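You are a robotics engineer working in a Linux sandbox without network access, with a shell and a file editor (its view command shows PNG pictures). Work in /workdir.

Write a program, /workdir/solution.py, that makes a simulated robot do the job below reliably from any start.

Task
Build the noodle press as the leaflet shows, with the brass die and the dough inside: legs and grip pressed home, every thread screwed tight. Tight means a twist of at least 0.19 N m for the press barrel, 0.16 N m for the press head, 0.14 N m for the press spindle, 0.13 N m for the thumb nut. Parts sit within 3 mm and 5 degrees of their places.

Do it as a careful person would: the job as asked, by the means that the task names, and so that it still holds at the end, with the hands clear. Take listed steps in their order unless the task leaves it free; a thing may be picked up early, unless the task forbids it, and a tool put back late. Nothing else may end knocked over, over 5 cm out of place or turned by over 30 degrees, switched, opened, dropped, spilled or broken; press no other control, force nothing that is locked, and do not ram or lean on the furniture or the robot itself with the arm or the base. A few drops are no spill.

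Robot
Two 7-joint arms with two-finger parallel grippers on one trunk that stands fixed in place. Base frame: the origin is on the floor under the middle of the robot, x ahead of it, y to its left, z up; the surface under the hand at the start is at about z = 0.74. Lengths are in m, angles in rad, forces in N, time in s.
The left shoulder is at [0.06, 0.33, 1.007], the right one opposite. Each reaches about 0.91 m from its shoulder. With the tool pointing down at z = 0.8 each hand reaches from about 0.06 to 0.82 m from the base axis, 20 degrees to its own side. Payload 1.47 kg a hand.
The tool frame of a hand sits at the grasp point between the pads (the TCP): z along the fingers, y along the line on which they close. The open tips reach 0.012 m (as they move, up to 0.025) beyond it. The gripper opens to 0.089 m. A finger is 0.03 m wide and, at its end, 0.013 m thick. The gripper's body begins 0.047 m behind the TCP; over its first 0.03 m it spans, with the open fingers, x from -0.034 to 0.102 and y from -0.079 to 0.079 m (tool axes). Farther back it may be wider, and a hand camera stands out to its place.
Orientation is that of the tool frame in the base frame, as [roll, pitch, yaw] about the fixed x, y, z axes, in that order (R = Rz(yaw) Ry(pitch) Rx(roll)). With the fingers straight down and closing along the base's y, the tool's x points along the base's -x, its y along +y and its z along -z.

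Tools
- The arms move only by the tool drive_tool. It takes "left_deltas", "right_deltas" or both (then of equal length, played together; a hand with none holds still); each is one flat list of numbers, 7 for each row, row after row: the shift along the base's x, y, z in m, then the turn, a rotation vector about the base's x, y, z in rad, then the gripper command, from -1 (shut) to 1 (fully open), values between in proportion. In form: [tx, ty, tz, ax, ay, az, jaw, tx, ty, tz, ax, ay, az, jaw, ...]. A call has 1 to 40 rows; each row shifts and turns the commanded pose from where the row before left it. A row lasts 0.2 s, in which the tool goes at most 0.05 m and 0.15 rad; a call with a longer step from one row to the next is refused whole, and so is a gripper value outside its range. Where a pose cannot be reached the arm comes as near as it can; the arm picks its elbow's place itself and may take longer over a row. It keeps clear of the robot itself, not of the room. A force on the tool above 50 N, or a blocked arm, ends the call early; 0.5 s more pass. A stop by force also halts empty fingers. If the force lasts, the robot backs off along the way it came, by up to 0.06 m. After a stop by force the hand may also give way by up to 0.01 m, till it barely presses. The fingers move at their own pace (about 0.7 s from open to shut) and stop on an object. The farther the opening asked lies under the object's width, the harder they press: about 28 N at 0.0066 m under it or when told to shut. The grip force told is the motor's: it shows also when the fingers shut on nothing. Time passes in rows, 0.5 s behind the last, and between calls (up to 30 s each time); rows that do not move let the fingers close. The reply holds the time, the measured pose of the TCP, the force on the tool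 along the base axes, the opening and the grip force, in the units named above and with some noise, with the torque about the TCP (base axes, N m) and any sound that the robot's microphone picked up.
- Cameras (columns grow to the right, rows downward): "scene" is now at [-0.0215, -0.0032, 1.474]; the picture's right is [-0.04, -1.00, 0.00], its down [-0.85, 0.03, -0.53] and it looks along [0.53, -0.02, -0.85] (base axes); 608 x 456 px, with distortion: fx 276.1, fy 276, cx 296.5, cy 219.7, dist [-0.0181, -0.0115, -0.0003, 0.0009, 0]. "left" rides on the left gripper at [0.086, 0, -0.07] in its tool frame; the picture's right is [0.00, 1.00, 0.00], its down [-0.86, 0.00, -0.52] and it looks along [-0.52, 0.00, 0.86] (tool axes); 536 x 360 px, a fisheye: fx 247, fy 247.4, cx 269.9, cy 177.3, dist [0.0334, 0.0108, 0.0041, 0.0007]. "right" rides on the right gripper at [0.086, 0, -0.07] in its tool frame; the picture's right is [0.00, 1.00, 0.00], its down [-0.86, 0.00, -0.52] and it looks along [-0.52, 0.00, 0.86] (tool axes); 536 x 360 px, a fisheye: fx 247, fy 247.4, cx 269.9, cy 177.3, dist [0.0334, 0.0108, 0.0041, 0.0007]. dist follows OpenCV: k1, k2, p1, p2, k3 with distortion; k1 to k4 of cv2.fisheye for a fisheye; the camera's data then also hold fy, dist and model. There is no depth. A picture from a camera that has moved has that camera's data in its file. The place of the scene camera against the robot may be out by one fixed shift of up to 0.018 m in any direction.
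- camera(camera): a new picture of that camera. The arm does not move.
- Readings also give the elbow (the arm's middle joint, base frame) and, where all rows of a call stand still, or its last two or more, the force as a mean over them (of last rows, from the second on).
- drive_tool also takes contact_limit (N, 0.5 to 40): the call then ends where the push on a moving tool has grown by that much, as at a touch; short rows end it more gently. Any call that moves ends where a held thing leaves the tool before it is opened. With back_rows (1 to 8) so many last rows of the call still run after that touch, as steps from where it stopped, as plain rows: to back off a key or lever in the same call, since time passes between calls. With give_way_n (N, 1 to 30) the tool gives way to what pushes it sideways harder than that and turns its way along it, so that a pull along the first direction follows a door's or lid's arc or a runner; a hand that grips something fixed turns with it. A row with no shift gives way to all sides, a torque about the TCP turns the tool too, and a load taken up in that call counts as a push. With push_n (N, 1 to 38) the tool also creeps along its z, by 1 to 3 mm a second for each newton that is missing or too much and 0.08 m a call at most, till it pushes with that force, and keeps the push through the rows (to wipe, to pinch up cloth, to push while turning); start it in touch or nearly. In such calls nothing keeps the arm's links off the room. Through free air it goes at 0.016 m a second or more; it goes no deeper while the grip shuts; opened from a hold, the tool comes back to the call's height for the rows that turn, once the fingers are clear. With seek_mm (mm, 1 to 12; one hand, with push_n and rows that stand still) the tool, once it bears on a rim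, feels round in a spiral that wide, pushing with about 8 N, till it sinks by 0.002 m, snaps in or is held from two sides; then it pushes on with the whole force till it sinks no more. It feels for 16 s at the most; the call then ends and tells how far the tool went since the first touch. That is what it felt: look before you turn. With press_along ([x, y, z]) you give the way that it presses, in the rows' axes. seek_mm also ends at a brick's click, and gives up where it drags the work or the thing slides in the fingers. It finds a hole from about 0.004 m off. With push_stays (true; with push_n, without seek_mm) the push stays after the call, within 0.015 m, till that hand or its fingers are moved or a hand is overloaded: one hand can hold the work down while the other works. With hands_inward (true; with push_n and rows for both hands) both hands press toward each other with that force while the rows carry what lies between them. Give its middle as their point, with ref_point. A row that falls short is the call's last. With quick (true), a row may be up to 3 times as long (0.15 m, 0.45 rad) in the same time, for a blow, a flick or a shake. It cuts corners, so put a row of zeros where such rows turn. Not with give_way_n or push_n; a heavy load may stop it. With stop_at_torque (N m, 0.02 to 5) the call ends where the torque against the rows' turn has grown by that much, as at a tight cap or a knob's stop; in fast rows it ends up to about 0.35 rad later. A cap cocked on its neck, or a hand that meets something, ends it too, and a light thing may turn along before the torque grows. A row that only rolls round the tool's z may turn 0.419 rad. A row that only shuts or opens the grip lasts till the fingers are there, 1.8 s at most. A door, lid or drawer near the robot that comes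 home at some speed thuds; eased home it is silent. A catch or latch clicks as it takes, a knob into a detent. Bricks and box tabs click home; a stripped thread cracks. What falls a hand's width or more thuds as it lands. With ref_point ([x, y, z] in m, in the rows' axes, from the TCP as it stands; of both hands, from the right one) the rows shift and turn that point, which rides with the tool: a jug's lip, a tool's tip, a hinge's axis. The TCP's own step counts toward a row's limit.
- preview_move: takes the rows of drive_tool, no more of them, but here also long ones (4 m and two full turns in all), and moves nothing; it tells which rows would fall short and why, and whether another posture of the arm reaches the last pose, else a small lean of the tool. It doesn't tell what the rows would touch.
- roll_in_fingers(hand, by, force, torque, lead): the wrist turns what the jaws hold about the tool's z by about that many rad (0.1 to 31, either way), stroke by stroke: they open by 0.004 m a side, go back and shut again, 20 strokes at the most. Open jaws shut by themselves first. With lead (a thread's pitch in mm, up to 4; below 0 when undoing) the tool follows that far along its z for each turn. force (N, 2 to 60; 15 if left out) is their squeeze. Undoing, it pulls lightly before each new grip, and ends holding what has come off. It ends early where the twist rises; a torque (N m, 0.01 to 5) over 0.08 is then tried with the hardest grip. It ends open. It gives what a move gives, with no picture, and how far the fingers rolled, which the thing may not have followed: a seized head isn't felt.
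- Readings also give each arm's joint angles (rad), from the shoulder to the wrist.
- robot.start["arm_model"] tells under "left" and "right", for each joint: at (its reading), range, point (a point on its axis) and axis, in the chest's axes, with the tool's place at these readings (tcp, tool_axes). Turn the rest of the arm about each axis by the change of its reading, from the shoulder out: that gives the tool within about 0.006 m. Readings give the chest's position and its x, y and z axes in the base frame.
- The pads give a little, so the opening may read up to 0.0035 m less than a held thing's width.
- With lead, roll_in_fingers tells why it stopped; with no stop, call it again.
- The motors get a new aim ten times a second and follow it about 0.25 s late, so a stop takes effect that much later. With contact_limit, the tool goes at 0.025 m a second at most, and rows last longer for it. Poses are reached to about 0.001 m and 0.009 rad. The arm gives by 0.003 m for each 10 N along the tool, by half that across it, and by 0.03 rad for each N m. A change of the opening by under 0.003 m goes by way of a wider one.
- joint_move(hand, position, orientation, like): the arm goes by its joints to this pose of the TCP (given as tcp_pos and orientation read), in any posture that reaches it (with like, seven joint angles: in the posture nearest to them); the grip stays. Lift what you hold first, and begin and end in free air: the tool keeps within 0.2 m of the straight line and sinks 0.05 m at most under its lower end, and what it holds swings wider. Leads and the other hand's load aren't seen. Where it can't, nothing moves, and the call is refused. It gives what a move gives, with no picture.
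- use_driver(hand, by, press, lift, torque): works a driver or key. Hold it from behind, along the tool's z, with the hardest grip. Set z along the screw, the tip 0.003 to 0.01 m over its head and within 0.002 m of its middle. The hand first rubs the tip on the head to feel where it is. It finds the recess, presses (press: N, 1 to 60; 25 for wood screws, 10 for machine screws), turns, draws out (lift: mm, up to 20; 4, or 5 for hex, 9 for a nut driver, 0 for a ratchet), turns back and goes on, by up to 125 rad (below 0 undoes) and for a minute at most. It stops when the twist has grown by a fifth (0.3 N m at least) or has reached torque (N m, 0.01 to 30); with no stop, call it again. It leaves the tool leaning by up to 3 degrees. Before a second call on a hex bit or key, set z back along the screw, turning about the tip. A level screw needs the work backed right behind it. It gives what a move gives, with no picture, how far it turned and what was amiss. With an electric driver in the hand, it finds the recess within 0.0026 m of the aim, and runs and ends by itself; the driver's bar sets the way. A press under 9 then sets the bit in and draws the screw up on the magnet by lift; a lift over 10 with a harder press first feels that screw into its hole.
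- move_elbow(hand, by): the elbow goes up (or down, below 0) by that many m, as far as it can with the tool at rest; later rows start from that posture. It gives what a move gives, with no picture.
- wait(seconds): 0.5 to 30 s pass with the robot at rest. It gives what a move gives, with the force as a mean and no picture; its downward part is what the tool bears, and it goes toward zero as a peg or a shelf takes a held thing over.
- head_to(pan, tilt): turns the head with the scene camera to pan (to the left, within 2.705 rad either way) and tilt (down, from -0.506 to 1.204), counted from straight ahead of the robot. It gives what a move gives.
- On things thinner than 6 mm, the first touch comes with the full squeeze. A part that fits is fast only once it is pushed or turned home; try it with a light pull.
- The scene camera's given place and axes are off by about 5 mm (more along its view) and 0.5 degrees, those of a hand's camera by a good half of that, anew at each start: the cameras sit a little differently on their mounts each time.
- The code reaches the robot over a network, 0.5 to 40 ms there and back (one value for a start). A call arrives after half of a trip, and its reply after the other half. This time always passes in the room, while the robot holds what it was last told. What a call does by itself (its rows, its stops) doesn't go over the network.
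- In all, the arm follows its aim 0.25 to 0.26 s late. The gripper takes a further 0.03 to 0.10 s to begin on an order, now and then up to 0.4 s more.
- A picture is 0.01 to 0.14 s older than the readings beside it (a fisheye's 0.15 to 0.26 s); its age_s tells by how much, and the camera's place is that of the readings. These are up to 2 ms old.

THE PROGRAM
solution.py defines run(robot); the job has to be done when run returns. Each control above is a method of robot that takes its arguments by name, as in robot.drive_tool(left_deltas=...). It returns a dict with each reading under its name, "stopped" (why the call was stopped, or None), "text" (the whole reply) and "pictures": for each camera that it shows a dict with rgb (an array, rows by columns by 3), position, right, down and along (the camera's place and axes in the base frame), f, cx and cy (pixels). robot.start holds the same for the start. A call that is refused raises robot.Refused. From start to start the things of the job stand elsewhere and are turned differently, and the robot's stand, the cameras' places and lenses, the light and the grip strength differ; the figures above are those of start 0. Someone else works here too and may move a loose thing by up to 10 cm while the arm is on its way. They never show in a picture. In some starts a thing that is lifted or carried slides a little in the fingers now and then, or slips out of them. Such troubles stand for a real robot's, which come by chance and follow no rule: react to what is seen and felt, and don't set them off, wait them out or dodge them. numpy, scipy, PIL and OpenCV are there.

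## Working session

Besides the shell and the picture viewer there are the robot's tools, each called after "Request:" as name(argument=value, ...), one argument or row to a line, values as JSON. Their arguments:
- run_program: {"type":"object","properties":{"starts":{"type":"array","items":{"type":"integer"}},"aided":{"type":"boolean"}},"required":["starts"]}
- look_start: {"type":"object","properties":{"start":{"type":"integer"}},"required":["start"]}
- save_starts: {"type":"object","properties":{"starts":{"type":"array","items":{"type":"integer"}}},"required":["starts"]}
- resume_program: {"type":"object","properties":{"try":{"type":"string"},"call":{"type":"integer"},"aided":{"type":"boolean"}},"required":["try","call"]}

Start 0 reads:
time: 0.0
left_tcp_pos: [0.4339, 0.1612, 1.0693]
left_orientation: [-3.141, 0.0, -3.141]
left_contact_force: [0.0, -0.4, 0.4]
left_ft_torque: [-0.02, 0.01, 0.0]
left_opening: 0.0887
left_gripper_force: 0.0
left_joint angles: [0.693, -0.241, -0.236, 1.993, -0.058, 1.384, -2.667]
left_elbow: [0.0509, 0.3511, 1.3053]
right_tcp_pos: [0.4731, -0.2479, 1.0195]
right_orientation: [3.142, 0.0, 3.141]
right_contact_force: [-0.6, 0.8, 0.7]
right_ft_torque: [-0.02, 0.02, 0.03]
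right_opening: 0.0888
right_gripper_force: 0.0
right_joint angles: [1.349, -0.389, -0.997, 2.08, -0.337, 1.297, -2.66]
right_elbow: [0.0854, -0.4221, 1.2889]
chest position: [0.0001, 0.0001, 1.007]
chest axes: [[1.0, 0.0, 0.0], [0.0, 1.0, 0.0], [0.0, 0.0, 1.0]]
head pan, tilt: [-0.04, 1.009]
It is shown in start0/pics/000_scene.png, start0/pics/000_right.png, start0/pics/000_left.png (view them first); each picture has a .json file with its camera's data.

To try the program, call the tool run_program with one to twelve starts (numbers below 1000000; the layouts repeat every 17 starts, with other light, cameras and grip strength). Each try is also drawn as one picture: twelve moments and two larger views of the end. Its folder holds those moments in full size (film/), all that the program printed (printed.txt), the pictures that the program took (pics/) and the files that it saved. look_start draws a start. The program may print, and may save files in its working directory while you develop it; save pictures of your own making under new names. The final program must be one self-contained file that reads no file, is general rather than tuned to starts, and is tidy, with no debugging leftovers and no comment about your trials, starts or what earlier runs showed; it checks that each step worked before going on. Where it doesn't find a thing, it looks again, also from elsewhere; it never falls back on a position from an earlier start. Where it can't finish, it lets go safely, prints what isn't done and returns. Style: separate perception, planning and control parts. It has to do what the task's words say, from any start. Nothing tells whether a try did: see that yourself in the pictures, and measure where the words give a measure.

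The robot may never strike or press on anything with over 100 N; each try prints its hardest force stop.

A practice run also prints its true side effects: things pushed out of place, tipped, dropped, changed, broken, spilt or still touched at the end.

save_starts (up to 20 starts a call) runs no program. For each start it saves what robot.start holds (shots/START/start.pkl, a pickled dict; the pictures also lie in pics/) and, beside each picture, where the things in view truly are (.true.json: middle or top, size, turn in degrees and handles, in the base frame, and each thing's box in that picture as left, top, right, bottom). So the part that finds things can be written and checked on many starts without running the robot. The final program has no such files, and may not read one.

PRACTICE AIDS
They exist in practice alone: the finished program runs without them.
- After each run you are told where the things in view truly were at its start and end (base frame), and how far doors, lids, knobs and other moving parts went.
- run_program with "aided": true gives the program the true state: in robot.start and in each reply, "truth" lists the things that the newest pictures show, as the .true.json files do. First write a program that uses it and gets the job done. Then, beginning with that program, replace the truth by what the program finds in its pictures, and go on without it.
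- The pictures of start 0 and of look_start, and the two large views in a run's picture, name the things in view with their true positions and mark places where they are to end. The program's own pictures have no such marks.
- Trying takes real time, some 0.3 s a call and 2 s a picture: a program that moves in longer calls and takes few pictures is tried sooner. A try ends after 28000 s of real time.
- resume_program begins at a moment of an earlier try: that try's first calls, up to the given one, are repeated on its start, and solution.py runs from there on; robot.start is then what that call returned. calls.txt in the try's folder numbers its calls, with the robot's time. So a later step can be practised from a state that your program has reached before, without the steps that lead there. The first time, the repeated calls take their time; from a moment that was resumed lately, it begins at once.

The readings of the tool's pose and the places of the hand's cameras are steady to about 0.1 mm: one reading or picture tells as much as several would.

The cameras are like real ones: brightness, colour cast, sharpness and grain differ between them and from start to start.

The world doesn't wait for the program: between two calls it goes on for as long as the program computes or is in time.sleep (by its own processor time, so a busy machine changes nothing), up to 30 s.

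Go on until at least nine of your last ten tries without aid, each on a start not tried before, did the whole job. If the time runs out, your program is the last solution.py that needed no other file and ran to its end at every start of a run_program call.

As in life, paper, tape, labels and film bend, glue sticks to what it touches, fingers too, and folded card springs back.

```bash
cd /workdir; ls -laR . | head -50; cat start0/pics/*.json; nproc; free -g
```

```text
.:
total 16
drwxr-xr-x  4 agent agent 4096 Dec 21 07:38 .
drwxr-xr-x 22 root  root  4096 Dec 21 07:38 ..
drwxr-xr-x  2 agent agent 4096 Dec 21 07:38 pics
drwxr-xr-x  3 agent agent 4096 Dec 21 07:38 start0

./pics:
total 8
drwxr-xr-x 2 agent agent 4096 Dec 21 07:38 .
drwxr-xr-x 4 agent agent 4096 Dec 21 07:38 ..

./start0:
total 12
drwxr-xr-x 3 agent agent 4096 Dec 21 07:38 .
drwxr-xr-x 4 agent agent 4096 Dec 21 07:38 ..
drwxr-xr-x 2 agent agent 4096 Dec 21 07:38 pics

./start0/pics:
total 888
drwxr-xr-x 2 agent agent   4096 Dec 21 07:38 .
drwxr-xr-x 3 agent agent   4096 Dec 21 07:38 ..
-rw-r--r-- 1 agent agent    270 Jan  1  1970 000_left.json
-rw-r--r-- 1 agent agent 269420 Jan  1  1970 000_left.png
-rw-r--r-- 1 agent agent    270 Jan  1  1970 000_right.json
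-rw-r--r-- 1 agent agent 263826 Jan  1  1970 000_right.png
-rw-r--r-- 1 agent agent    280 Jan  1  1970 000_scene.json
-rw-r--r-- 1 agent agent 352025 Jan  1  1970 000_scene.png
{"position": [0.3476, 0.161, 1.1395], "right": [0.0002, 1.0, 0.0001], "down": [0.8558, -0.0002, 0.5174], "along": [0.5174, -0.0001, -0.8558], "f": 247.0, "cx": 269.9, "cy": 177.3, "fy": 247.4, "dist": [0.0334, 0.0108, 0.0041, 0.0007], "model": "fisheye", "age_s": 0.217}{"position": [0.3873, -0.2474, 1.089], "right": [0.0003, 1.0, 0.0005], "down": [0.8559, -0.0006, 0.5172], "along": [0.5172, 0.0003, -0.8559], "f": 247.0, "cx": 269.9, "cy": 177.3, "fy": 247.4, "dist": [0.0334, 0.0108, 0.0041, 0.0007], "model": "fisheye", "age_s": 0.203}{"position": [-0.0215, -0.0032, 1.474], "right": [-0.0397, -0.9992, 0.0], "down": [-0.8455, 0.0336, -0.5329], "along": [0.5325, -0.0212, -0.8462], "f": 276.1, "cx": 296.5, "cy": 219.7, "fy": 276.0, "dist": [-0.0181, -0.0115, -0.0003, 0.0009, 0], "model": "radial", "age_s": 0.044}2
               total        used        free      shared  buff/cache   available
Mem:               3           0           3           0           0           3
Swap:              0           0           0
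```

View /workdir/start0/pics/000_scene.png

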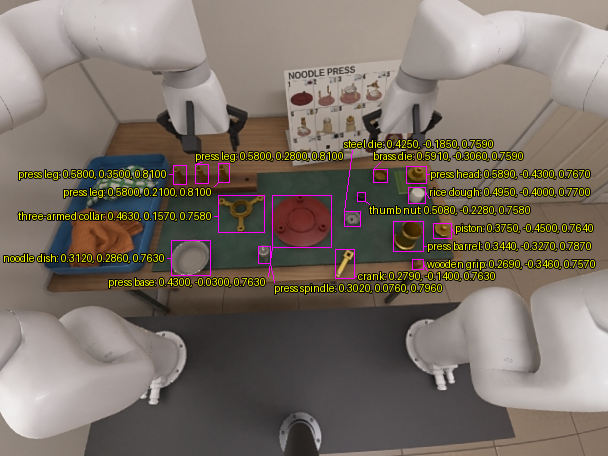

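View /workdir/start0/pics/000_right.png

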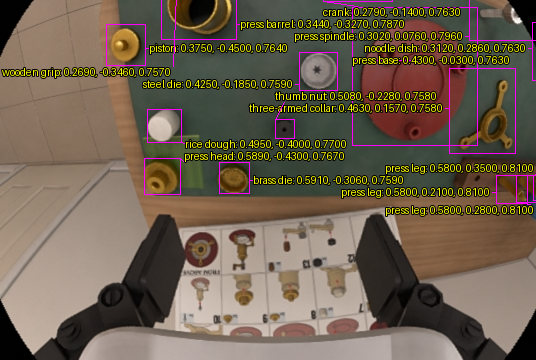

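View /workdir/start0/pics/000_left.png

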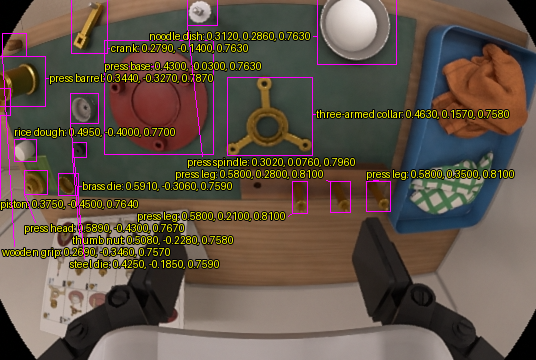

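Request:
save_starts(
  starts=[0,1,2,3,4,5,6,7,8,9,10,11,12,13,14,15,16],
)

```text
shots/0: start.pkl, pics/000_scene.true.json, pics/000_right.true.json, pics/000_left.true.json
shots/1: start.pkl, pics/000_scene.true.json, pics/000_right.true.json, pics/000_left.true.json
shots/2: start.pkl, pics/000_scene.true.json, pics/000_right.true.json, pics/000_left.true.json
shots/3: start.pkl, pics/000_scene.true.json, pics/000_right.true.json, pics/000_left.true.json
shots/4: start.pkl, pics/000_scene.true.json, pics/000_right.true.json, pics/000_left.true.json
shots/5: start.pkl, pics/000_scene.true.json, pics/000_right.true.json, pics/000_left.true.json
shots/6: start.pkl, pics/000_scene.true.json, pics/000_right.true.json, pics/000_left.true.json
shots/7: start.pkl, pics/000_scene.true.json, pics/000_right.true.json, pics/000_left.true.json
shots/8: start.pkl, pics/000_scene.true.json, pics/000_right.true.json, pics/000_left.true.json
shots/9: start.pkl, pics/000_scene.true.json, pics/000_right.true.json, pics/000_left.true.json
shots/10: start.pkl, pics/000_scene.true.json, pics/000_right.true.json, pics/000_left.true.json
shots/11: start.pkl, pics/000_scene.true.json, pics/000_right.true.json, pics/000_left.true.json
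shots/12: start.pkl, pics/000_scene.true.json, pics/000_right.true.json, pics/000_left.true.json
shots/13: start.pkl, pics/000_scene.true.json, pics/000_right.true.json, pics/000_left.true.json
shots/14: start.pkl, pics/000_scene.true.json, pics/000_right.true.json, pics/000_left.true.json
shots/15: start.pkl, pics/000_scene.true.json, pics/000_right.true.json, pics/000_left.true.json
shots/16: start.pkl, pics/000_scene.true.json, pics/000_right.true.json, pics/000_left.true.json
```

```bash
cd /workdir; ls -R shots/0; cat shots/0/pics/000_scene.true.json; echo; python3 -c "
import pickle
d=pickle.load(open('shots/0/start.pkl','rb'))
for k,v in d.items():
    if k=='pictures':
        for c,p in v.items(): print(c,{a:(b if a!='rgb' else b.shape) for a,b in p.items()})
    else: print(k,repr(v))
"; python3 --version; pip list 2>/dev/null
```

```text
shots/0:
pics
start.pkl

shots/0/pics:
000_left.json
000_left.png
000_left.true.json
000_right.json
000_right.png
000_right.true.json
000_scene.json
000_scene.png
000_scene.true.json
{"time_s": 0.0, "things": [{"name": "press base", "centre": [0.43, -0.03, 0.763], "size": [0.184, 0.184, 0.026], "yaw": -90.0, "tilt": 0, "foot_top_z": [0.75, 0.776], "box": [272, 195, 331, 247]}, {"name": "noodle dish", "centre": [0.312, 0.286, 0.763], "size": [0.106, 0.103, 0.026], "yaw": -1.0, "tilt": 0, "foot_top_z": [0.75, 0.776], "box": [171, 240, 210, 275]}, {"name": "three-armed collar", "centre": [0.463, 0.157, 0.758], "size": [0.147, 0.13, 0.017], "yaw": 93.0, "tilt": 0, "foot_top_z": [0.75, 0.767], "box": [218, 195, 264, 232]}, {"name": "brass die", "centre": [0.591, -0.306, 0.759], "size": [0.047, 0.047, 0.018], "yaw": -39.0, "tilt": 0, "foot_top_z": [0.75, 0.768], "box": [373, 169, 387, 182]}, {"name": "rice dough", "centre": [0.495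, -0.4, 0.77], "size": [0.039, 0.039, 0.04], "yaw": -112.0, "tilt": 0, "foot_top_z": [0.75, 0.79], "box": [408, 187, 425, 203]}, {"name": "piston", "centre": [0.375, -0.45, 0.764], "size": [0.047, 0.047, 0.028], "yaw": -5.0, "tilt": 0, "foot_top_z": [0.75, 0.778], "box": [433, 223, 451, 238]}, {"name": "crank", "centre": [0.279, -0.14, 0.763], "size": [0.081, 0.022, 0.029], "yaw": 146.0, "tilt": 15, "foot_top_z": [0.739, 0.787], "box": [335, 249, 354, 278]}, {"name": "press leg", "centre": [0.58, 0.35, 0.81], "size": [0.018, 0.018, 0.089], "yaw": -90.0, "tilt": 0, "foot_top_z": [0.766, 0.855], "box": [173, 165, 186, 184]}, {"name": "press leg", "centre": [0.58, 0.28, 0.81], "size": [0.018, 0.018, 0.089], "yaw": -90.0, "tilt": 0, "foot_top_z": [0.766, 0.855], "box": [195, 164, 208, 183]}, {"name": "press leg", "centre": [0.58, 0.21, 0.81], "size": [0.018, 0.018, 0.089], "yaw": -90.0, "tilt": 0, "foot_top_z": [0.766, 0.855], "box": [218, 163, 229, 182]}, {"name": "press barrel", "centre": [0.344, -0.327, 0.787], "size": [0.062, 0.062, 0.075], "yaw": -111.0, "tilt": 0, "foot_top_z": [0.75, 0.825], "box": [393, 221, 423, 251]}, {"name": "press head", "centre": [0.589, -0.43, 0.767], "size": [0.062, 0.062, 0.035], "yaw": -44.0, "tilt": 0, "foot_top_z": [0.75, 0.785], "box": [406, 166, 426, 183]}, {"name": "press spindle", "centre": [0.302, 0.076, 0.796], "size": [0.028, 0.028, 0.093], "yaw": 145.0, "tilt": 0, "foot_top_z": [0.75, 0.843], "box": [258, 246, 270, 263]}, {"name": "thumb nut", "centre": [0.508, -0.228, 0.758], "size": [0.026, 0.026, 0.016], "yaw": -71.0, "tilt": 0, "foot_top_z": [0.75, 0.766], "box": [357, 192, 365, 201]}, {"name": "wooden grip", "centre": [0.269, -0.346, 0.757], "size": [0.022, 0.022, 0.033], "yaw": 94.0, "tilt": 0, "foot_top_z": [0.74, 0.773], "box":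 [412, 259, 423, 269]}, {"name": "steel die", "centre": [0.425, -0.185, 0.759], "size": [0.047, 0.047, 0.018], "yaw": -90.0, "tilt": 0, "foot_top_z": [0.75, 0.768], "box": [344, 211, 360, 226]}]}
stopped None
text 'time: 0.0\nleft_tcp_pos: [0.4339, 0.1612, 1.0693]\nleft_orientation: [-3.141, 0.0, -3.141]\nleft_contact_force: [0.0, -0.4, 0.4]\nleft_ft_torque: [-0.02, 0.01, 0.0]\nleft_opening: 0.0887\nleft_gripper_force: 0.0\nleft_joint angles: [0.693, -0.241, -0.236, 1.993, -0.058, 1.384, -2.667]\nleft_elbow: [0.0509, 0.3511, 1.3053]\nright_tcp_pos: [0.4731, -0.2479, 1.0195]\nright_orientation: [3.142, 0.0, 3.141]\nright_contact_force: [-0.6, 0.8, 0.7]\nright_ft_torque: [-0.02, 0.02, 0.03]\nright_opening: 0.0888\nright_gripper_force: 0.0\nright_joint angles: [1.349, -0.389, -0.997, 2.08, -0.337, 1.297, -2.66]\nright_elbow: [0.0854, -0.4221, 1.2889]\nchest position: [0.0001, 0.0001, 1.007]\nchest axes: [[1.0, 0.0, 0.0], [0.0, 1.0, 0.0], [0.0, 0.0, 1.0]]\nhead pan, tilt: [-0.04, 1.009]'
time 0.0
left_tcp_pos [0.4339, 0.1612, 1.0693]
left_orientation [-3.141, 0.0, -3.141]
left_contact_force [0.0, -0.4, 0.4]
left_ft_torque [-0.02, 0.01, 0.0]
left_opening 0.0887
left_gripper_force 0.0
left_joint angles [0.693, -0.241, -0.236, 1.993, -0.058, 1.384, -2.667]
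left_elbow [0.0509, 0.3511, 1.3053]
right_tcp_pos [0.4731, -0.2479, 1.0195]
right_orientation [3.142, 0.0, 3.141]
right_contact_force [-0.6, 0.8, 0.7]
right_ft_torque [-0.02, 0.02, 0.03]
right_opening 0.0888
right_gripper_force 0.0
right_joint angles [1.349, -0.389, -0.997, 2.08, -0.337, 1.297, -2.66]
right_elbow [0.0854, -0.4221, 1.2889]
chest position [0.0001, 0.0001, 1.007]
chest axes [[1.0, 0.0, 0.0], [0.0, 1.0, 0.0], [0.0, 0.0, 1.0]]
head pan, tilt [-0.04, 1.009]
scene {'position': array([-0.0215, -0.0032,  1.474 ]), 'right': array([-0.0397, -0.9992,  0.    ]), 'down': array([-0.8455,  0.0336, -0.5329]), 'along': array([ 0.5325, -0.0212, -0.8462]), 'f': 276.1, 'cx': 296.5, 'cy': 219.7, 'fy': 276.0, 'dist': array([-0.0181, -0.0115, -0.0003,  0.0009,  0.    ]), 'model': 'radial', 'age_s': 0.044, 'rgb': (456, 608, 3)}
right {'position': array([ 0.3873, -0.2474,  1.089 ]), 'right': array([3.e-04, 1.e+00, 5.e-04]), 'down': array([ 8.559e-01, -6.000e-04,  5.172e-01]), 'along': array([ 5.172e-01,  3.000e-04, -8.559e-01]), 'f': 247.0, 'cx': 269.9, 'cy': 177.3, 'fy': 247.4, 'dist': array([0.0334, 0.0108, 0.0041, 0.0007]), 'model': 'fisheye', 'age_s': 0.203, 'rgb': (360, 536, 3)}
left {'position': array([0.3476, 0.161 , 1.1395]), 'right': array([2.e-04, 1.e+00, 1.e-04]), 'down': array([ 8.558e-01, -2.000e-04,  5.174e-01]), 'along': array([ 5.174e-01, -1.000e-04, -8.558e-01]), 'f': 247.0, 'cx': 269.9, 'cy': 177.3, 'fy': 247.4, 'dist': array([0.0334, 0.0108, 0.0041, 0.0007]), 'model': 'fisheye', 'age_s': 0.217, 'rgb': (360, 536, 3)}
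arm_model {'left': {'at': [0.69377, -0.24173, -0.23614, 1.99317, -0.05707, 1.38387, -2.66686], 'range': [[-3.05433, 3.05433], [-2.02458, 2.05949], [-3.05433, 3.05433], [-0.05236, 3.15905], [-3.05433, 3.05433], [-1.65806, 3.10669], [-3.05433, 3.05433]], 'point': [[0.06, 0.33, 0.0], [0.06, 0.33, 0.0], [0.0061, 0.3748, 0.2845], [0.052, 0.3526, 0.2967], [0.3662, 0.1961, 0.3091], [0.3662, 0.1961, 0.3091], [0.4338, 0.1613, 0.2121]], 'axis': [[0.0, 0.0, -1.0], [0.6394, 0.7689, 0.0], [0.184, -0.153, -0.9709], [0.447, 0.8928, -0.056], [-0.8739, 0.4492, 0.1858], [0.4572, 0.8894, 0.0001], [-0.0001, 0.0, 1.0]], 'slides': [False, False, False, False, False, False, False], 'tcp': [0.4338, 0.1613, 0.0623], 'tool_axes': [[-1.0, 0.0, -0.0001], [0.0, 1.0, 0.0], [0.0001, 0.0, -1.0]]}, 'right': {'at': [1.34827, -0.38868, -0.99676, 2.07973, -0.33685, 1.29626, -2.65918], 'range': [[-3.05433, 3.05433], [-2.02458, 2.05949], [-3.05433, 3.05433], [-0.05236, 3.15905], [-3.05433, 3.05433], [-1.65806, 3.10669], [-3.05433, 3.05433]], 'point': [[0.06, -0.33, 0.0], [0.06, -0.33, 0.0], [0.0355, -0.4383, 0.2711], [0.0843, -0.4223, 0.282], [0.4058, -0.2829, 0.2595], [0.4058, -0.2829, 0.2595], [0.4732, -0.2477, 0.1625]], 'axis': [[0.0, 0.0, 1.0], [-0.9754, 0.2206, 0.0], [-0.0836, -0.3696, 0.9254], [-0.3583, 0.8777, 0.3182], [0.8528, 0.4464, -0.2712], [-0.4637, 0.886, 0.0001], [-0.0001, 0.0001, -1.0]], 'slides': [False, False, False, False, False, False, False], 'tcp': [0.4731, -0.2476, 0.0127], 'tool_axes': [[-1.0, 0.0001, 0.0001], [0.0001, 1.0, 0.0001], [-0.0001, 0.0001, -1.0]]}}
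Python 3.13.15
```

View /workdir/m1.png

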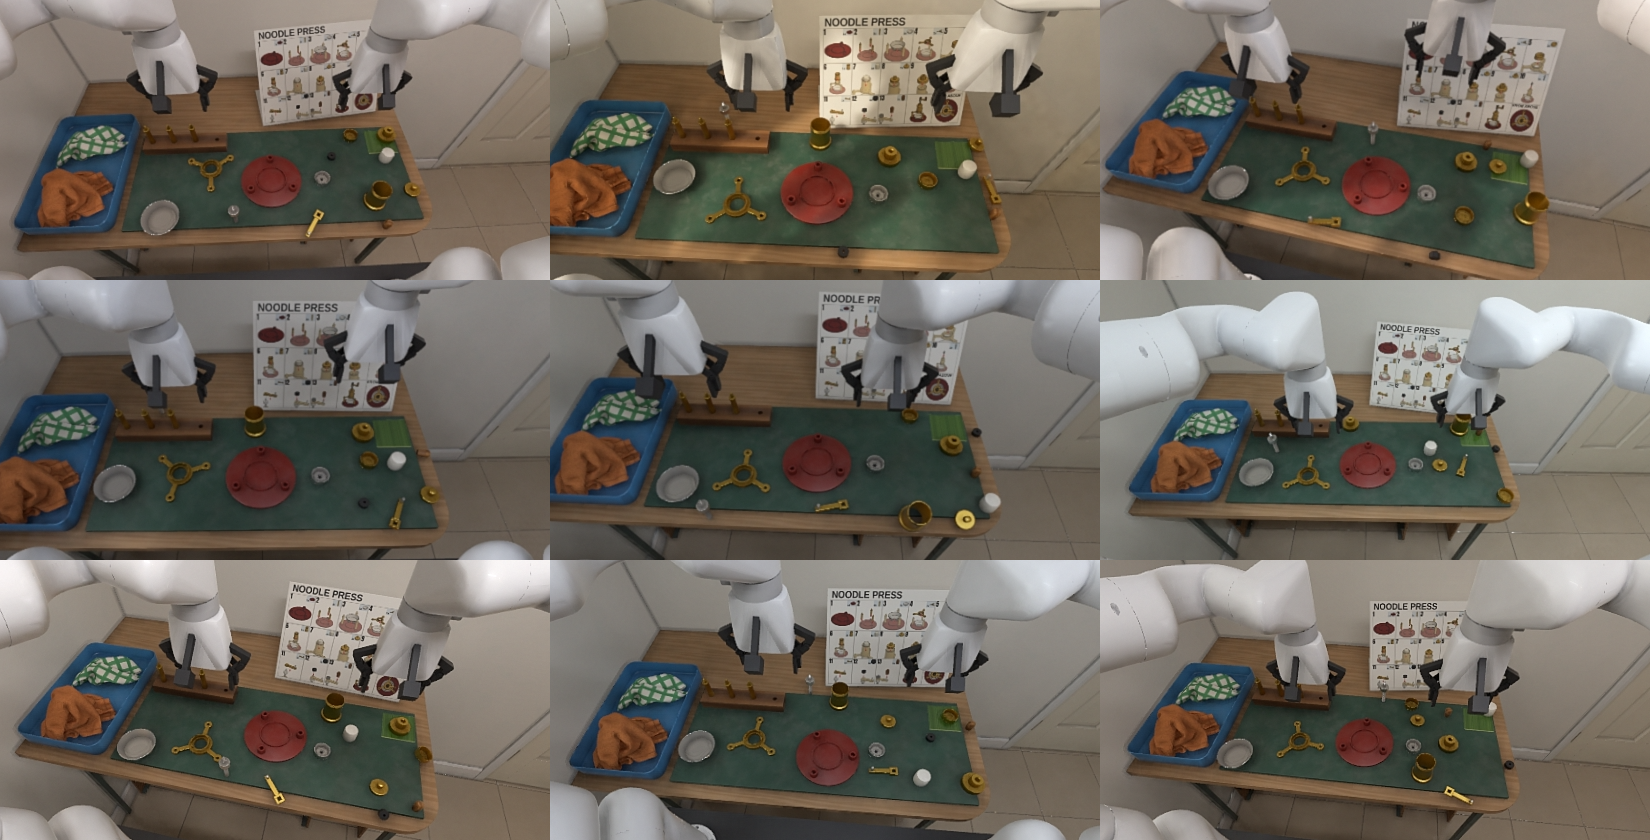

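View /workdir/m2.png

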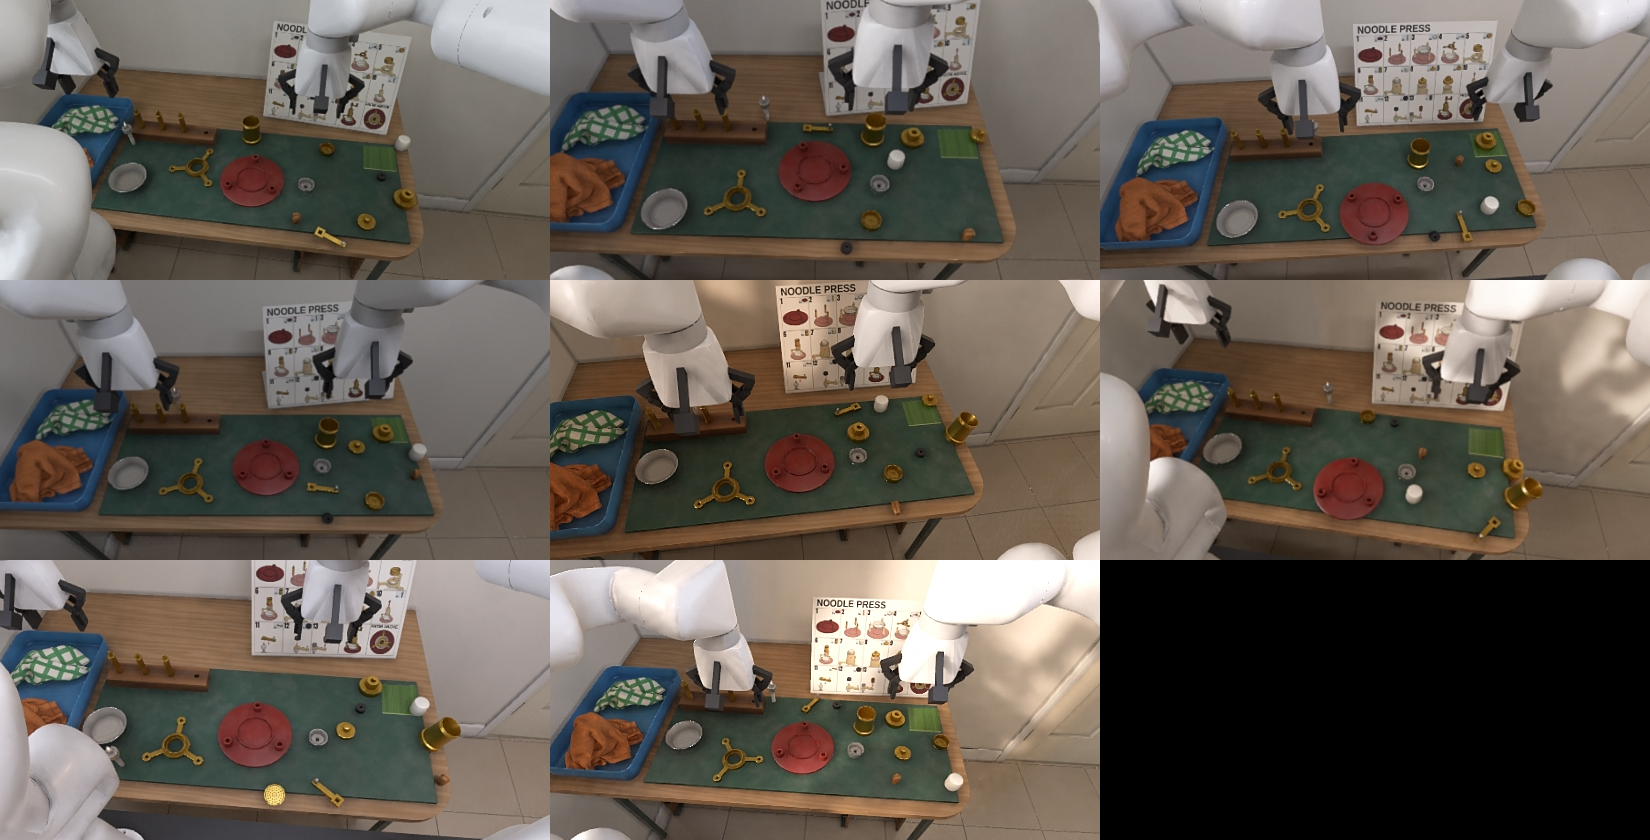

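```bash
cd /workdir; cat > truths.py <<'E'
import json,collections
def truth(s):
    out={}
    for c in ('scene','left','right'):
        d=json.load(open(f'/workdir/shots/{s}/pics/000_{c}.true.json'))
        for t in d['things']:
            out[(t['name'],tuple(t['centre']))]=t
    return list(out.values())
if __name__=='__main__':
    by=collections.defaultdict(list)
    for s in range(17):
        for t in truth(s): by[t['name']].append((s,t))
    for n,l in by.items():
        if n=='press leg': continue
        print(n,l[0][1]['size'])
        print('   ','; '.join(f"{s}:{t['centre'][0]:.3f},{t['centre'][1]:.3f},{t['centre'][2]:.3f} y{t['yaw']:.0f}"+(f" T{t['tilt']}" if t['tilt'] else '') for s,t in l))
E
python3 truths.py
```

```text
press base [0.184, 0.184, 0.026]
    0:0.430,-0.030,0.763 y-90; 1:0.430,0.020,0.763 y-90; 2:0.426,0.100,0.763 y180; 3:0.380,0.020,0.763 y-90; 4:0.480,0.020,0.763 y-90; 5:0.530,0.020,0.763 y-90; 6:0.507,0.105,0.763 y-173; 7:0.348,0.007,0.763 y-179; 8:0.480,0.070,0.763 y-90; 9:0.530,0.120,0.763 y-90; 10:0.469,0.025,0.763 y177; 11:0.351,-0.036,0.763 y84; 12:0.476,0.017,0.763 y-90; 13:0.480,-0.030,0.763 y-90; 14:0.361,0.113,0.763 y-92; 15:0.380,0.070,0.763 y-90; 16:0.480,0.070,0.763 y-90
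noodle dish [0.106, 0.103, 0.026]
    0:0.312,0.286,0.763 y-1; 1:0.448,0.389,0.763 y-117; 2:0.332,0.482,0.763 y35; 3:0.353,0.394,0.763 y77; 4:0.389,0.368,0.763 y-78; 5:0.480,0.370,0.763 y-90; 6:0.381,0.480,0.763 y-130; 7:0.340,0.392,0.763 y-73; 8:0.381,0.455,0.763 y-89; 9:0.480,0.470,0.763 y-90; 10:0.338,0.372,0.763 y89; 11:0.345,0.322,0.763 y36; 12:0.439,0.386,0.763 y101; 13:0.498,0.336,0.763 y178; 14:0.422,0.484,0.763 y29; 15:0.363,0.441,0.763 y-5; 16:0.484,0.424,0.763 y-36
three-armed collar [0.147, 0.13, 0.017]
    0:0.463,0.157,0.758 y93; 1:0.401,0.220,0.758 y-84; 2:0.441,0.311,0.758 y-75; 3:0.396,0.219,0.758 y-162; 4:0.448,0.210,0.758 y-90; 5:0.498,0.210,0.758 y-90; 6:0.448,0.310,0.758 y-90; 7:0.378,0.219,0.758 y147; 8:0.475,0.283,0.758 y-70; 9:0.551,0.308,0.758 y12; 10:0.398,0.210,0.758 y-90; 11:0.366,0.156,0.758 y9; 12:0.436,0.216,0.758 y-100; 13:0.410,0.178,0.758 y28; 14:0.398,0.310,0.758 y-90; 15:0.348,0.260,0.758 y-90; 16:0.423,0.244,0.758 y-177
brass die [0.047, 0.047, 0.018]
    0:0.591,-0.306,0.759 y-39; 1:0.472,-0.266,0.759 y-50; 2:0.381,-0.136,0.759 y144; 3:0.421,-0.270,0.759 y38; 4:0.651,-0.248,0.759 y-127; 5:0.415,-0.396,0.759 y83; 6:0.527,-0.320,0.756 y118 T20; 7:0.521,-0.372,0.759 y-66; 8:0.656,-0.077,0.759 y-98; 9:0.674,-0.092,0.759 y-121; 10:0.326,-0.109,0.759 y156; 11:0.335,-0.442,0.759 y1; 12:0.365,-0.262,0.759 y124; 13:0.410,-0.264,0.759 y92; 14:0.608,0.099,0.759 y133; 15:0.224,0.011,0.756 y-114 T19; 16:0.524,-0.341,0.759 y33
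rice dough [0.039, 0.039, 0.04]
    0:0.495,-0.400,0.770 y-112; 1:0.506,-0.373,0.770 y36; 2:0.596,-0.303,0.770 y-139; 3:0.412,-0.340,0.770 y-105; 4:0.365,-0.406,0.770 y-106; 5:0.589,-0.189,0.770 y-93; 6:0.548,-0.109,0.770 y-109; 7:0.294,-0.255,0.770 y87; 8:0.653,-0.342,0.770 y96; 9:0.734,-0.332,0.760 y96; 10:0.495,-0.181,0.770 y-116; 11:0.344,-0.342,0.770 y4; 12:0.517,-0.411,0.770 y116; 13:0.648,-0.288,0.770 y165; 14:0.357,-0.058,0.770 y-23; 15:0.485,-0.345,0.770 y-44; 16:0.383,-0.347,0.770 y54
piston [0.047, 0.047, 0.028]
    0:0.375,-0.450,0.764 y-5; 1:0.609,-0.429,0.759 y-44 T15; 2:0.559,-0.220,0.764 y-21; 3:0.319,-0.408,0.764 y147; 4:0.324,-0.343,0.761 y173 T21; 5:0.528,-0.215,0.764 y-173; 6:0.395,-0.194,0.764 y-156; 7:0.486,-0.175,0.764 y-77; 8:0.585,-0.098,0.764 y-19; 9:0.429,-0.198,0.764 y71; 10:0.594,-0.421,0.761 y-169 T21; 11:0.479,-0.396,0.764 y-147; 12:0.545,-0.246,0.764 y107; 13:0.657,-0.444,0.764 y37; 14:0.461,-0.222,0.764 y-63; 15:0.405,-0.155,0.764 y-32; 16:0.477,-0.222,0.764 y-86
crank [0.081, 0.022, 0.029]
    0:0.279,-0.140,0.763 y146 T15; 1:0.460,-0.435,0.754 y8; 2:0.288,0.204,0.764 y101; 3:0.271,-0.315,0.764 y-26; 4:0.348,-0.021,0.764 y103; 5:0.526,-0.290,0.764 y-23; 6:0.332,0.076,0.764 y41 T15; 7:0.312,-0.152,0.764 y94; 8:0.321,-0.216,0.760 y-111 T19; 9:0.370,-0.106,0.760 y-111 T18; 10:0.604,0.021,0.764 y-93; 11:0.295,-0.263,0.764 y7; 12:0.403,-0.135,0.764 y-99; 13:0.646,-0.187,0.764 y110; 14:0.292,-0.240,0.764 y139; 15:0.239,-0.107,0.764 y52; 16:0.651,0.057,0.764 y-35
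press barrel [0.062, 0.062, 0.075]
    0:0.344,-0.327,0.787 y-111; 1:0.598,0.018,0.787 y-126; 2:0.425,-0.293,0.787 y162; 3:0.538,0.037,0.787 y166; 4:0.318,-0.215,0.784 y-4 T15; 5:0.694,-0.307,0.787 y68; 6:0.620,-0.050,0.787 y-90; 7:0.551,-0.017,0.787 y152; 8:0.384,-0.112,0.787 y69; 9:0.701,0.148,0.787 y50; 10:0.578,-0.127,0.787 y-85; 11:0.516,-0.178,0.787 y71; 12:0.570,-0.159,0.787 y-123; 13:0.519,-0.481,0.784 y-111 T13; 14:0.390,-0.325,0.785 y169 T16; 15:0.397,-0.375,0.785 y-116 T16; 16:0.566,-0.111,0.787 y59
press head [0.062, 0.062, 0.035]
    0:0.589,-0.430,0.767 y-44; 1:0.548,-0.173,0.767 y119; 2:0.554,-0.132,0.767 y-54; 3:0.516,-0.271,0.767 y-23; 4:0.546,-0.350,0.767 y-180; 5:0.709,0.086,0.767 y-2; 6:0.615,-0.257,0.767 y-26; 7:0.294,-0.399,0.767 y-135; 8:0.498,-0.196,0.767 y-93; 9:0.515,-0.308,0.767 y-69; 10:0.576,-0.234,0.767 y-112; 11:0.573,-0.399,0.767 y140; 12:0.595,-0.332,0.767 y-12; 13:0.556,-0.202,0.767 y-94; 14:0.481,-0.323,0.765 y-84 T15; 15:0.549,-0.227,0.767 y16; 16:0.604,-0.211,0.767 y-82
press spindle [0.028, 0.028, 0.093]
    0:0.302,0.076,0.796 y145; 1:0.663,0.293,0.786 y-150; 2:0.567,0.141,0.796 y-120; 3:0.616,0.325,0.786 y-81; 4:0.313,0.276,0.786 y-168; 5:0.582,0.331,0.796 y26; 6:0.350,0.208,0.796 y134; 7:0.594,0.082,0.786 y178; 8:0.669,0.023,0.796 y47; 9:0.630,0.519,0.796 y-164; 10:0.652,0.168,0.786 y-46; 11:0.617,0.128,0.796 y20; 12:0.710,0.299,0.786 y48; 13:0.699,0.259,0.786 y176; 14:0.664,0.229,0.786 y-17; 15:0.270,0.377,0.796 y124; 16:0.660,0.184,0.796 y-95
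thumb nut [0.026, 0.026, 0.016]
    0:0.508,-0.228,0.758 y-71; 1:0.272,-0.047,0.748 y-24; 2:0.265,-0.077,0.752 y95 T90; 3:0.297,-0.236,0.758 y39; 4:0.604,-0.438,0.748 y-168; 5:0.607,-0.420,0.750 y-18 T22; 6:0.325,-0.207,0.751 y-147 T45; 7:0.434,-0.300,0.758 y42; 8:0.446,-0.380,0.748 y-16; 9:0.586,-0.252,0.758 y-53; 10:0.262,-0.052,0.748 y-80; 11:0.276,-0.185,0.752 y42 T52; 12:0.322,-0.139,0.752 y113 T52; 13:0.467,-0.355,0.758 y-169; 14:0.596,0.015,0.758 y133; 15:0.474,-0.196,0.758 y-48; 16:0.650,-0.025,0.758 y-28
wooden grip [0.022, 0.022, 0.033]
    0:0.269,-0.346,0.757 y94; 1:0.383,-0.420,0.757 y14; 2:0.626,-0.188,0.766 y139; 3:0.449,-0.430,0.750 y167 T85; 4:0.456,-0.396,0.766 y-77; 5:0.677,-0.376,0.766 y-68; 6:0.356,-0.288,0.766 y41; 7:0.492,-0.433,0.757 y97; 8:0.626,-0.201,0.766 y131; 9:0.411,-0.015,0.766 y128; 10:0.294,-0.323,0.767 y-59; 11:0.498,-0.296,0.766 y78; 12:0.444,-0.389,0.766 y-145; 13:0.319,-0.251,0.751 y-92 T87; 14:0.491,-0.073,0.766 y-168; 15:0.290,-0.377,0.757 y63; 16:0.384,-0.193,0.766 y-47
steel die [0.047, 0.047, 0.018]
    0:0.425,-0.185,0.759 y-90; 4:0.475,-0.135,0.759 y-90; 5:0.525,-0.135,0.759 y-90; 6:0.475,-0.035,0.759 y-90; 7:0.375,-0.135,0.759 y-90; 9:0.525,-0.035,0.759 y-90; 10:0.425,-0.135,0.759 y-90; 11:0.425,-0.185,0.759 y-90; 12:0.472,-0.138,0.759 y-90; 13:0.475,-0.185,0.759 y-90; 14:0.425,-0.035,0.759 y-90; 15:0.375,-0.085,0.759 y-90; 16:0.475,-0.085,0.759 y-90
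green board [0.86, 0.35, 0.01]
    1:0.460,0.020,0.745 y-90; 8:0.510,0.070,0.745 y-90
wooden block [0.27, 0.06, 0.03]
    2:0.574,0.396,0.765 y-89; 3:0.530,0.295,0.765 y-90
```

Request:
look_start(
  start=15,
)

```text
time: 0.0
left_tcp_pos: [0.4487, 0.4575, 1.0224]
left_orientation: [-3.142, 0.0, 3.141]
left_contact_force: [-0.2, 0.4, 0.2]
left_ft_torque: [0.0, -0.05, -0.03]
left_opening: 0.0889
left_gripper_force: 0.1
left_joint angles: [-1.176, -0.33, 0.754, 2.117, 0.234, 1.278, 2.623]
left_elbow: [0.0706, 0.2598, 1.298]
right_tcp_pos: [0.4587, -0.0617, 1.022]
right_orientation: [3.142, 0.0, -3.142]
right_contact_force: [0.1, -0.6, -0.3]
right_ft_torque: [0.0, 0.0, 0.0]
right_opening: 0.0889
right_gripper_force: 0.0
right_joint angles: [0.501, 0.007, 0.091, 1.874, 0.0, 1.26, -2.55]
right_elbow: [0.1059, -0.2994, 1.3003]
chest position: [-0.0, -0.0, 1.0069]
chest axes: [[1.0, 0.0004, 0.0], [-0.0004, 1.0, 0.0], [0.0, 0.0, 1.0]]
head pan, tilt: [0.075, 1.056]
pictures: runs/002_start15/pics/000_scene.png, runs/002_start15/pics/000_right.png, runs/002_start15/pics/000_left.png
```

View /workdir/runs/002_start15/pics/000_scene.png

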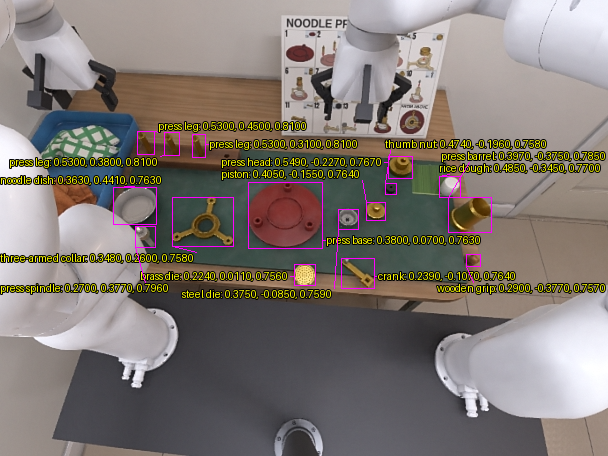

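```bash
cd /workdir; cat > geo.py <<'E'
import numpy as np, cv2, json
from scipy.spatial.transform import Rotation as Rot
def load(path):
    p=json.load(open(path+'.json')); p={k:(np.array(v) if isinstance(v,list) else v) for k,v in p.items()}
    p['rgb']=cv2.imread(path+'.png')[:,:,::-1].copy(); return p
def camR(p): return np.array([p['right'],p['down'],p['along']]).T
def K(p): return np.array([[p['f'],0,p['cx']],[0,p['fy'],p['cy']],[0,0,1.]])
def project(p,X):
    X=np.asarray(X,float); sh=X.shape[:-1]; c=(X.reshape(-1,3)-p['position'])@camR(p)
    if p['model']=='fisheye':
        r=np.hypot(c[:,0],c[:,1])+1e-12; th=np.arctan2(r,c[:,2]); k=p['dist']; t2=th*th
        d=th*(1+t2*(k[0]+t2*(k[1]+t2*(k[2]+t2*k[3]))))/r
        uv=np.stack([p['f']*d*c[:,0]+p['cx'],p['fy']*d*c[:,1]+p['cy']],-1)
    else:
        uv=cv2.projectPoints(c,np.zeros(3),np.zeros(3),K(p),p['dist'])[0][:,0]
    return uv.reshape(sh+(2,))
def ray(p,uv):
    uv=np.asarray(uv,float).reshape(-1,2)
    if p['model']=='fisheye':
        x=(uv[:,0]-p['cx'])/p['f']; y=(uv[:,1]-p['cy'])/p['fy']; td=np.hypot(x,y)+1e-12; th=td.copy(); k=p['dist']
        for _ in range(12):
            t2=th*th; th=td/(1+t2*(k[0]+t2*(k[1]+t2*(k[2]+t2*k[3]))))
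        c=np.stack([np.sin(th)*x/td,np.sin(th)*y/td,np.cos(th)],-1)
    else:
        n=cv2.undistortPoints(uv[:,None],K(p),p['dist'])[:,0]; c=np.c_[n,np.ones(len(n))]; c/=np.linalg.norm(c,axis=1)[:,None]
    return c@camR(p).T
def tri(obs):
    A=np.zeros((3,3));b=np.zeros(3)
    for p,uv in obs:
        d=ray(p,uv)[0]; M=np.eye(3)-np.outer(d,d); A+=M; b+=M@p['position']
    return np.linalg.solve(A,b)
def onz(p,uv,z):
    d=ray(p,uv); return p['position']+d*((z-p['position'][2])/d[:,2])[:,None]
def plane_view(p,origin,ex,ey,w,h,res):
    u=(np.arange(w)-(w-1)/2)*res; v=(np.arange(h)-(h-1)/2)*res
    X=np.asarray(origin)+u[None,:,None]*np.asarray(ex)+v[:,None,None]*np.asarray(ey)
    uv=project(p,X).astype(np.float32)
    return cv2.remap(p['rgb'],uv[...,0],uv[...,1],cv2.INTER_CUBIC)
E
python3 -c "
from geo import *
s=load('shots/0/pics/000_scene'); r=load('shots/0/pics/000_right'); l=load('shots/0/pics/000_left')
print(onz(s,[[292,166],[400,160]],0.745), onz(r,[[178,228],[365,211]],0.745))
print(ray(s,[[284,66]]))
for z in (0.9,0.95,1.0,1.02): print(onz(s,[[284,66]],z))
"

```

```text
[[ 0.6635986  -0.01440437  0.745     ]
 [ 0.67792091 -0.40632049  0.745     ]] [[ 0.71210924 -0.42919515  0.745     ]
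 [ 0.66902736 -0.06890134  0.745     ]]
[[ 0.87879061  0.00504865 -0.47722167]]
[[1.03550524 0.00287249 0.9       ]]
[[0.94343161 0.00234353 0.95      ]]
[[0.85135798 0.00181456 1.        ]]
[[0.81452853 0.00160298 1.02      ]]
```

```bash
cd /workdir; cat > devlib.py <<'E'
import numpy as np, math
from scipy.spatial.transform import Rotation as Rot
DOWN=np.array([[-1.,0,0],[0,1,0],[0,0,-1]])
def Rz(a): return Rot.from_rotvec([0,0,a]).as_matrix()
def Ry(a): return Rot.from_rotvec([0,a,0]).as_matrix()
def Rx(a): return Rot.from_rotvec([a,0,0]).as_matrix()
CAM=np.array([0.086,0,-0.07]); CAMDIR=np.array([-0.5173,0,0.8558])
class Dev:
    def __init__(s,robot):
        s.r=robot; s.last=robot.start
        s.jaw={h:s.tojaw(robot.start[h+'_opening']) if robot.start[h+'_gripper_force']<3 else -1 for h in('left','right')}
    def tojaw(s,w): return float(np.clip(w/0.089*2-1,-1,1))
    def pose(s,h): return np.array(s.last[h+'_tcp_pos']),Rot.from_euler('xyz',s.last[h+'_orientation']).as_matrix()
    def rows(s,h,p,R,step=0.045,astep=0.14):
        p0,R0=s.pose(h); p=p0 if p is None else np.array(p,float); R=R0 if R is None else R
        rv=Rot.from_matrix(R@R0.T).as_rotvec(); d=p-p0
        n=max(1,math.ceil(np.linalg.norm(d)/step),math.ceil(np.linalg.norm(rv)/astep))
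        return [list(d/n)+list(rv/n)+[s.jaw[h]] for _ in range(n)]
    def drive(s,h,rows,**kw):
        for i in range(0,len(rows),40):
            s.last=s.r.drive_tool(**{h+'_deltas':[float(x) for r in rows[i:i+40] for x in r]},**kw)
            if s.last['stopped']: print('STOP',s.last['stopped']); break
        return s.last
    def go(s,h,p=None,R=None,step=0.045,astep=0.14,**kw):
        r=s.drive(h,s.rows(h,p,R,step,astep),**kw)
        if p is not None and not r['stopped']:
            e=np.linalg.norm(s.pose(h)[0]-p)
            if e>0.003: print('short by',round(e,4))
        return r
    def by(s,h,d,**kw): return s.go(h,s.pose(h)[0]+d,**kw)
    def grip(s,h,w):
        s.jaw[h]=s.tojaw(w); return s.drive(h,[[0]*6+[s.jaw[h]]])
    def look(s,h,target,dist,R):
        p=np.array(target)-R@CAMDIR*dist-R@CAM
        s.go(h,p,R); return s.pic(h)
    def pic(s,c):
        s.last=s.r.camera(camera=c); return s.last['pictures'][c]
    def show(s,h,tag=''):
        l=s.last; print(tag,'t',l['time'],'p',l[h+'_tcp_pos'],'o',l[h+'_orientation'],'F',l[h+'_contact_force'],'T',l[h+'_ft_torque'],'w',l[h+'_opening'],'g',l[h+'_gripper_force'],l['stopped'])
E
cat > solution.py <<'E'
import sys,os
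sys.path.insert(0,'/workdir')
from devlib import *
def run(robot):
    print(os.getcwd(), dir(robot))
    d=Dev(robot)
    R=Ry(-0.6)@DOWN
    for z,x in ((0.95,0.755),(0.87,0.72),(0.80,0.69)):
        for y in (-0.34,-0.22,-0.10):
            d.look('right',[x,y,z],0.19,R); d.show('right')
    print(d.last['text'], d.last.keys())
    d.look('right',[0.72,-0.22,0.87],0.3,R)
    r=d.by('right',[0,0,0.02]); print(r['text'],r.keys(),r['pictures'].keys())
E
```

```text
(no output)
```

Request:
run_program(
  starts=[0],
)

```text
start 0: the program crashed; ended at 2 s after 2 calls; force stops 0; side effects: none; picture: runs/003_start0/film.png
truly, at the start (base frame, m): press base middle [0.43, -0.03, 0.763], turned -90.0 degrees; noodle dish middle [0.312, 0.286, 0.763], turned -1.0 degrees; three-armed collar middle [0.463, 0.157, 0.758], turned 93.0 degrees; brass die middle [0.591, -0.306, 0.759], turned -39.0 degrees; rice dough middle [0.495, -0.4, 0.77], turned -112.0 degrees; piston middle [0.375, -0.45, 0.764], turned -5.0 degrees; crank middle [0.279, -0.14, 0.763], turned 146.0 degrees; press leg middle [0.58, 0.35, 0.81], turned -90.0 degrees; press leg middle [0.58, 0.28, 0.81], turned -90.0 degrees; press leg middle [0.58, 0.21, 0.81], turned -90.0 degrees; press barrel middle [0.344, -0.327, 0.787], turned -111.0 degrees; press head middle [0.589, -0.43, 0.767], turned -44.0 degrees; press spindle middle [0.302, 0.076, 0.796], turned 145.0 degrees; thumb nut middle [0.508, -0.228, 0.758], turned -71.0 degrees; wooden grip middle [0.269, -0.346, 0.757], turned 94.0 degrees; steel die middle [0.425, -0.185, 0.759], turned -90.0 degrees
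truly, at the end (base frame, m): press base middle [0.43, -0.03, 0.763], turned -90.0 degrees; noodle dish middle [0.312, 0.286, 0.763], turned -1.0 degrees; three-armed collar middle [0.463, 0.157, 0.758], turned 93.0 degrees; brass die middle [0.591, -0.306, 0.759], turned -39.0 degrees; rice dough middle [0.495, -0.4, 0.77], turned -112.0 degrees; piston middle [0.375, -0.45, 0.764], turned -5.0 degrees; crank middle [0.279, -0.14, 0.763], turned 146.0 degrees; press leg middle [0.58, 0.35, 0.81], turned -90.0 degrees; press leg middle [0.58, 0.28, 0.81], turned -90.0 degrees; press leg middle [0.58, 0.21, 0.81], turned -90.0 degrees; press barrel middle [0.344, -0.327, 0.787], turned -111.0 degrees; press head middle [0.589, -0.43, 0.767], turned -44.0 degrees; press spindle middle [0.302, 0.076, 0.796], turned 145.0 degrees; thumb nut middle [0.508, -0.228, 0.758], turned -71.0 degrees; wooden grip middle [0.269, -0.346, 0.757], turned 94.0 degrees; noodle press leaflet middle [0.786, -0.21, 0.873], turned -83.0 degrees
/workdir/runs/003_start0 ['Refused', '__class__', '__delattr__', '__dict__', '__dir__', '__doc__', '__eq__', '__firstlineno__', '__format__', '__ge__', '__getattr__', '__getattribute__', '__getstate__', '__gt__', '__hash__', '__init__', '__init_subclass__', '__le__', '__lt__', '__module__', '__ne__', '__new__', '__reduce__', '__reduce_ex__', '__repr__', '__setattr__', '__sizeof__', '__static_attributes__', '__str__', '__subclasshook__', '__weakref__', '_answer', '_n', 'start']
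Traceback (most recent call last):
  File "solution.py", line 10, in run
    d.look('right',[x,y,z],0.19,R); d.show('right')
                                    ~~~~~~^^^^^^^^^
  File "/workdir/devlib.py", line 39, in show
    l=s.last; print(tag,'t',l['time'],'p',l[h+'_tcp_pos'],'o',l[h+'_orientation'],'F',l[h+'_contact_force'],'T',l[h+'_ft_torque'],'w',l[h+'_opening'],'g',l[h+'_gripper_force'],l['stopped'])
                            ~^^^^^^^^
KeyError: 'time'
```

```bash
cd /workdir; python3 - <<'E'
s=open('devlib.py').read()
s=s.replace("s.last=s.r.camera(camera=c); return s.last['pictures'][c]","s.lastcam=s.r.camera(camera=c); return s.lastcam['pictures'][c]")
open('devlib.py','w').write(s)
s=open('solution.py').read()
s=s.replace("print(os.getcwd(), dir(robot))","").replace("print(d.last['text'], d.last.keys())","print(d.lastcam['text'], d.lastcam.keys())")
open('solution.py','w').write(s)
E
ls -R runs/003_start0; cat runs/003_start0/calls.txt
```

```text
runs/003_start0:
calls.txt
film
film.png
pics
printed.txt
solution.py

runs/003_start0/film:
00_0s.png
01_0s.png
02_0s.png
03_0s.png
04_0s.png
05_0s.png
06_2s.png
07_2s.png
08_2s.png
09_2s.png
10_2s.png
11_2s.png

runs/003_start0/pics:
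000_left.json
000_left.png
000_right.json
000_right.png
000_scene.json
000_scene.png
002_right.json
002_right.png
1 1.8 s drive_tool
2 1.8 s camera
```

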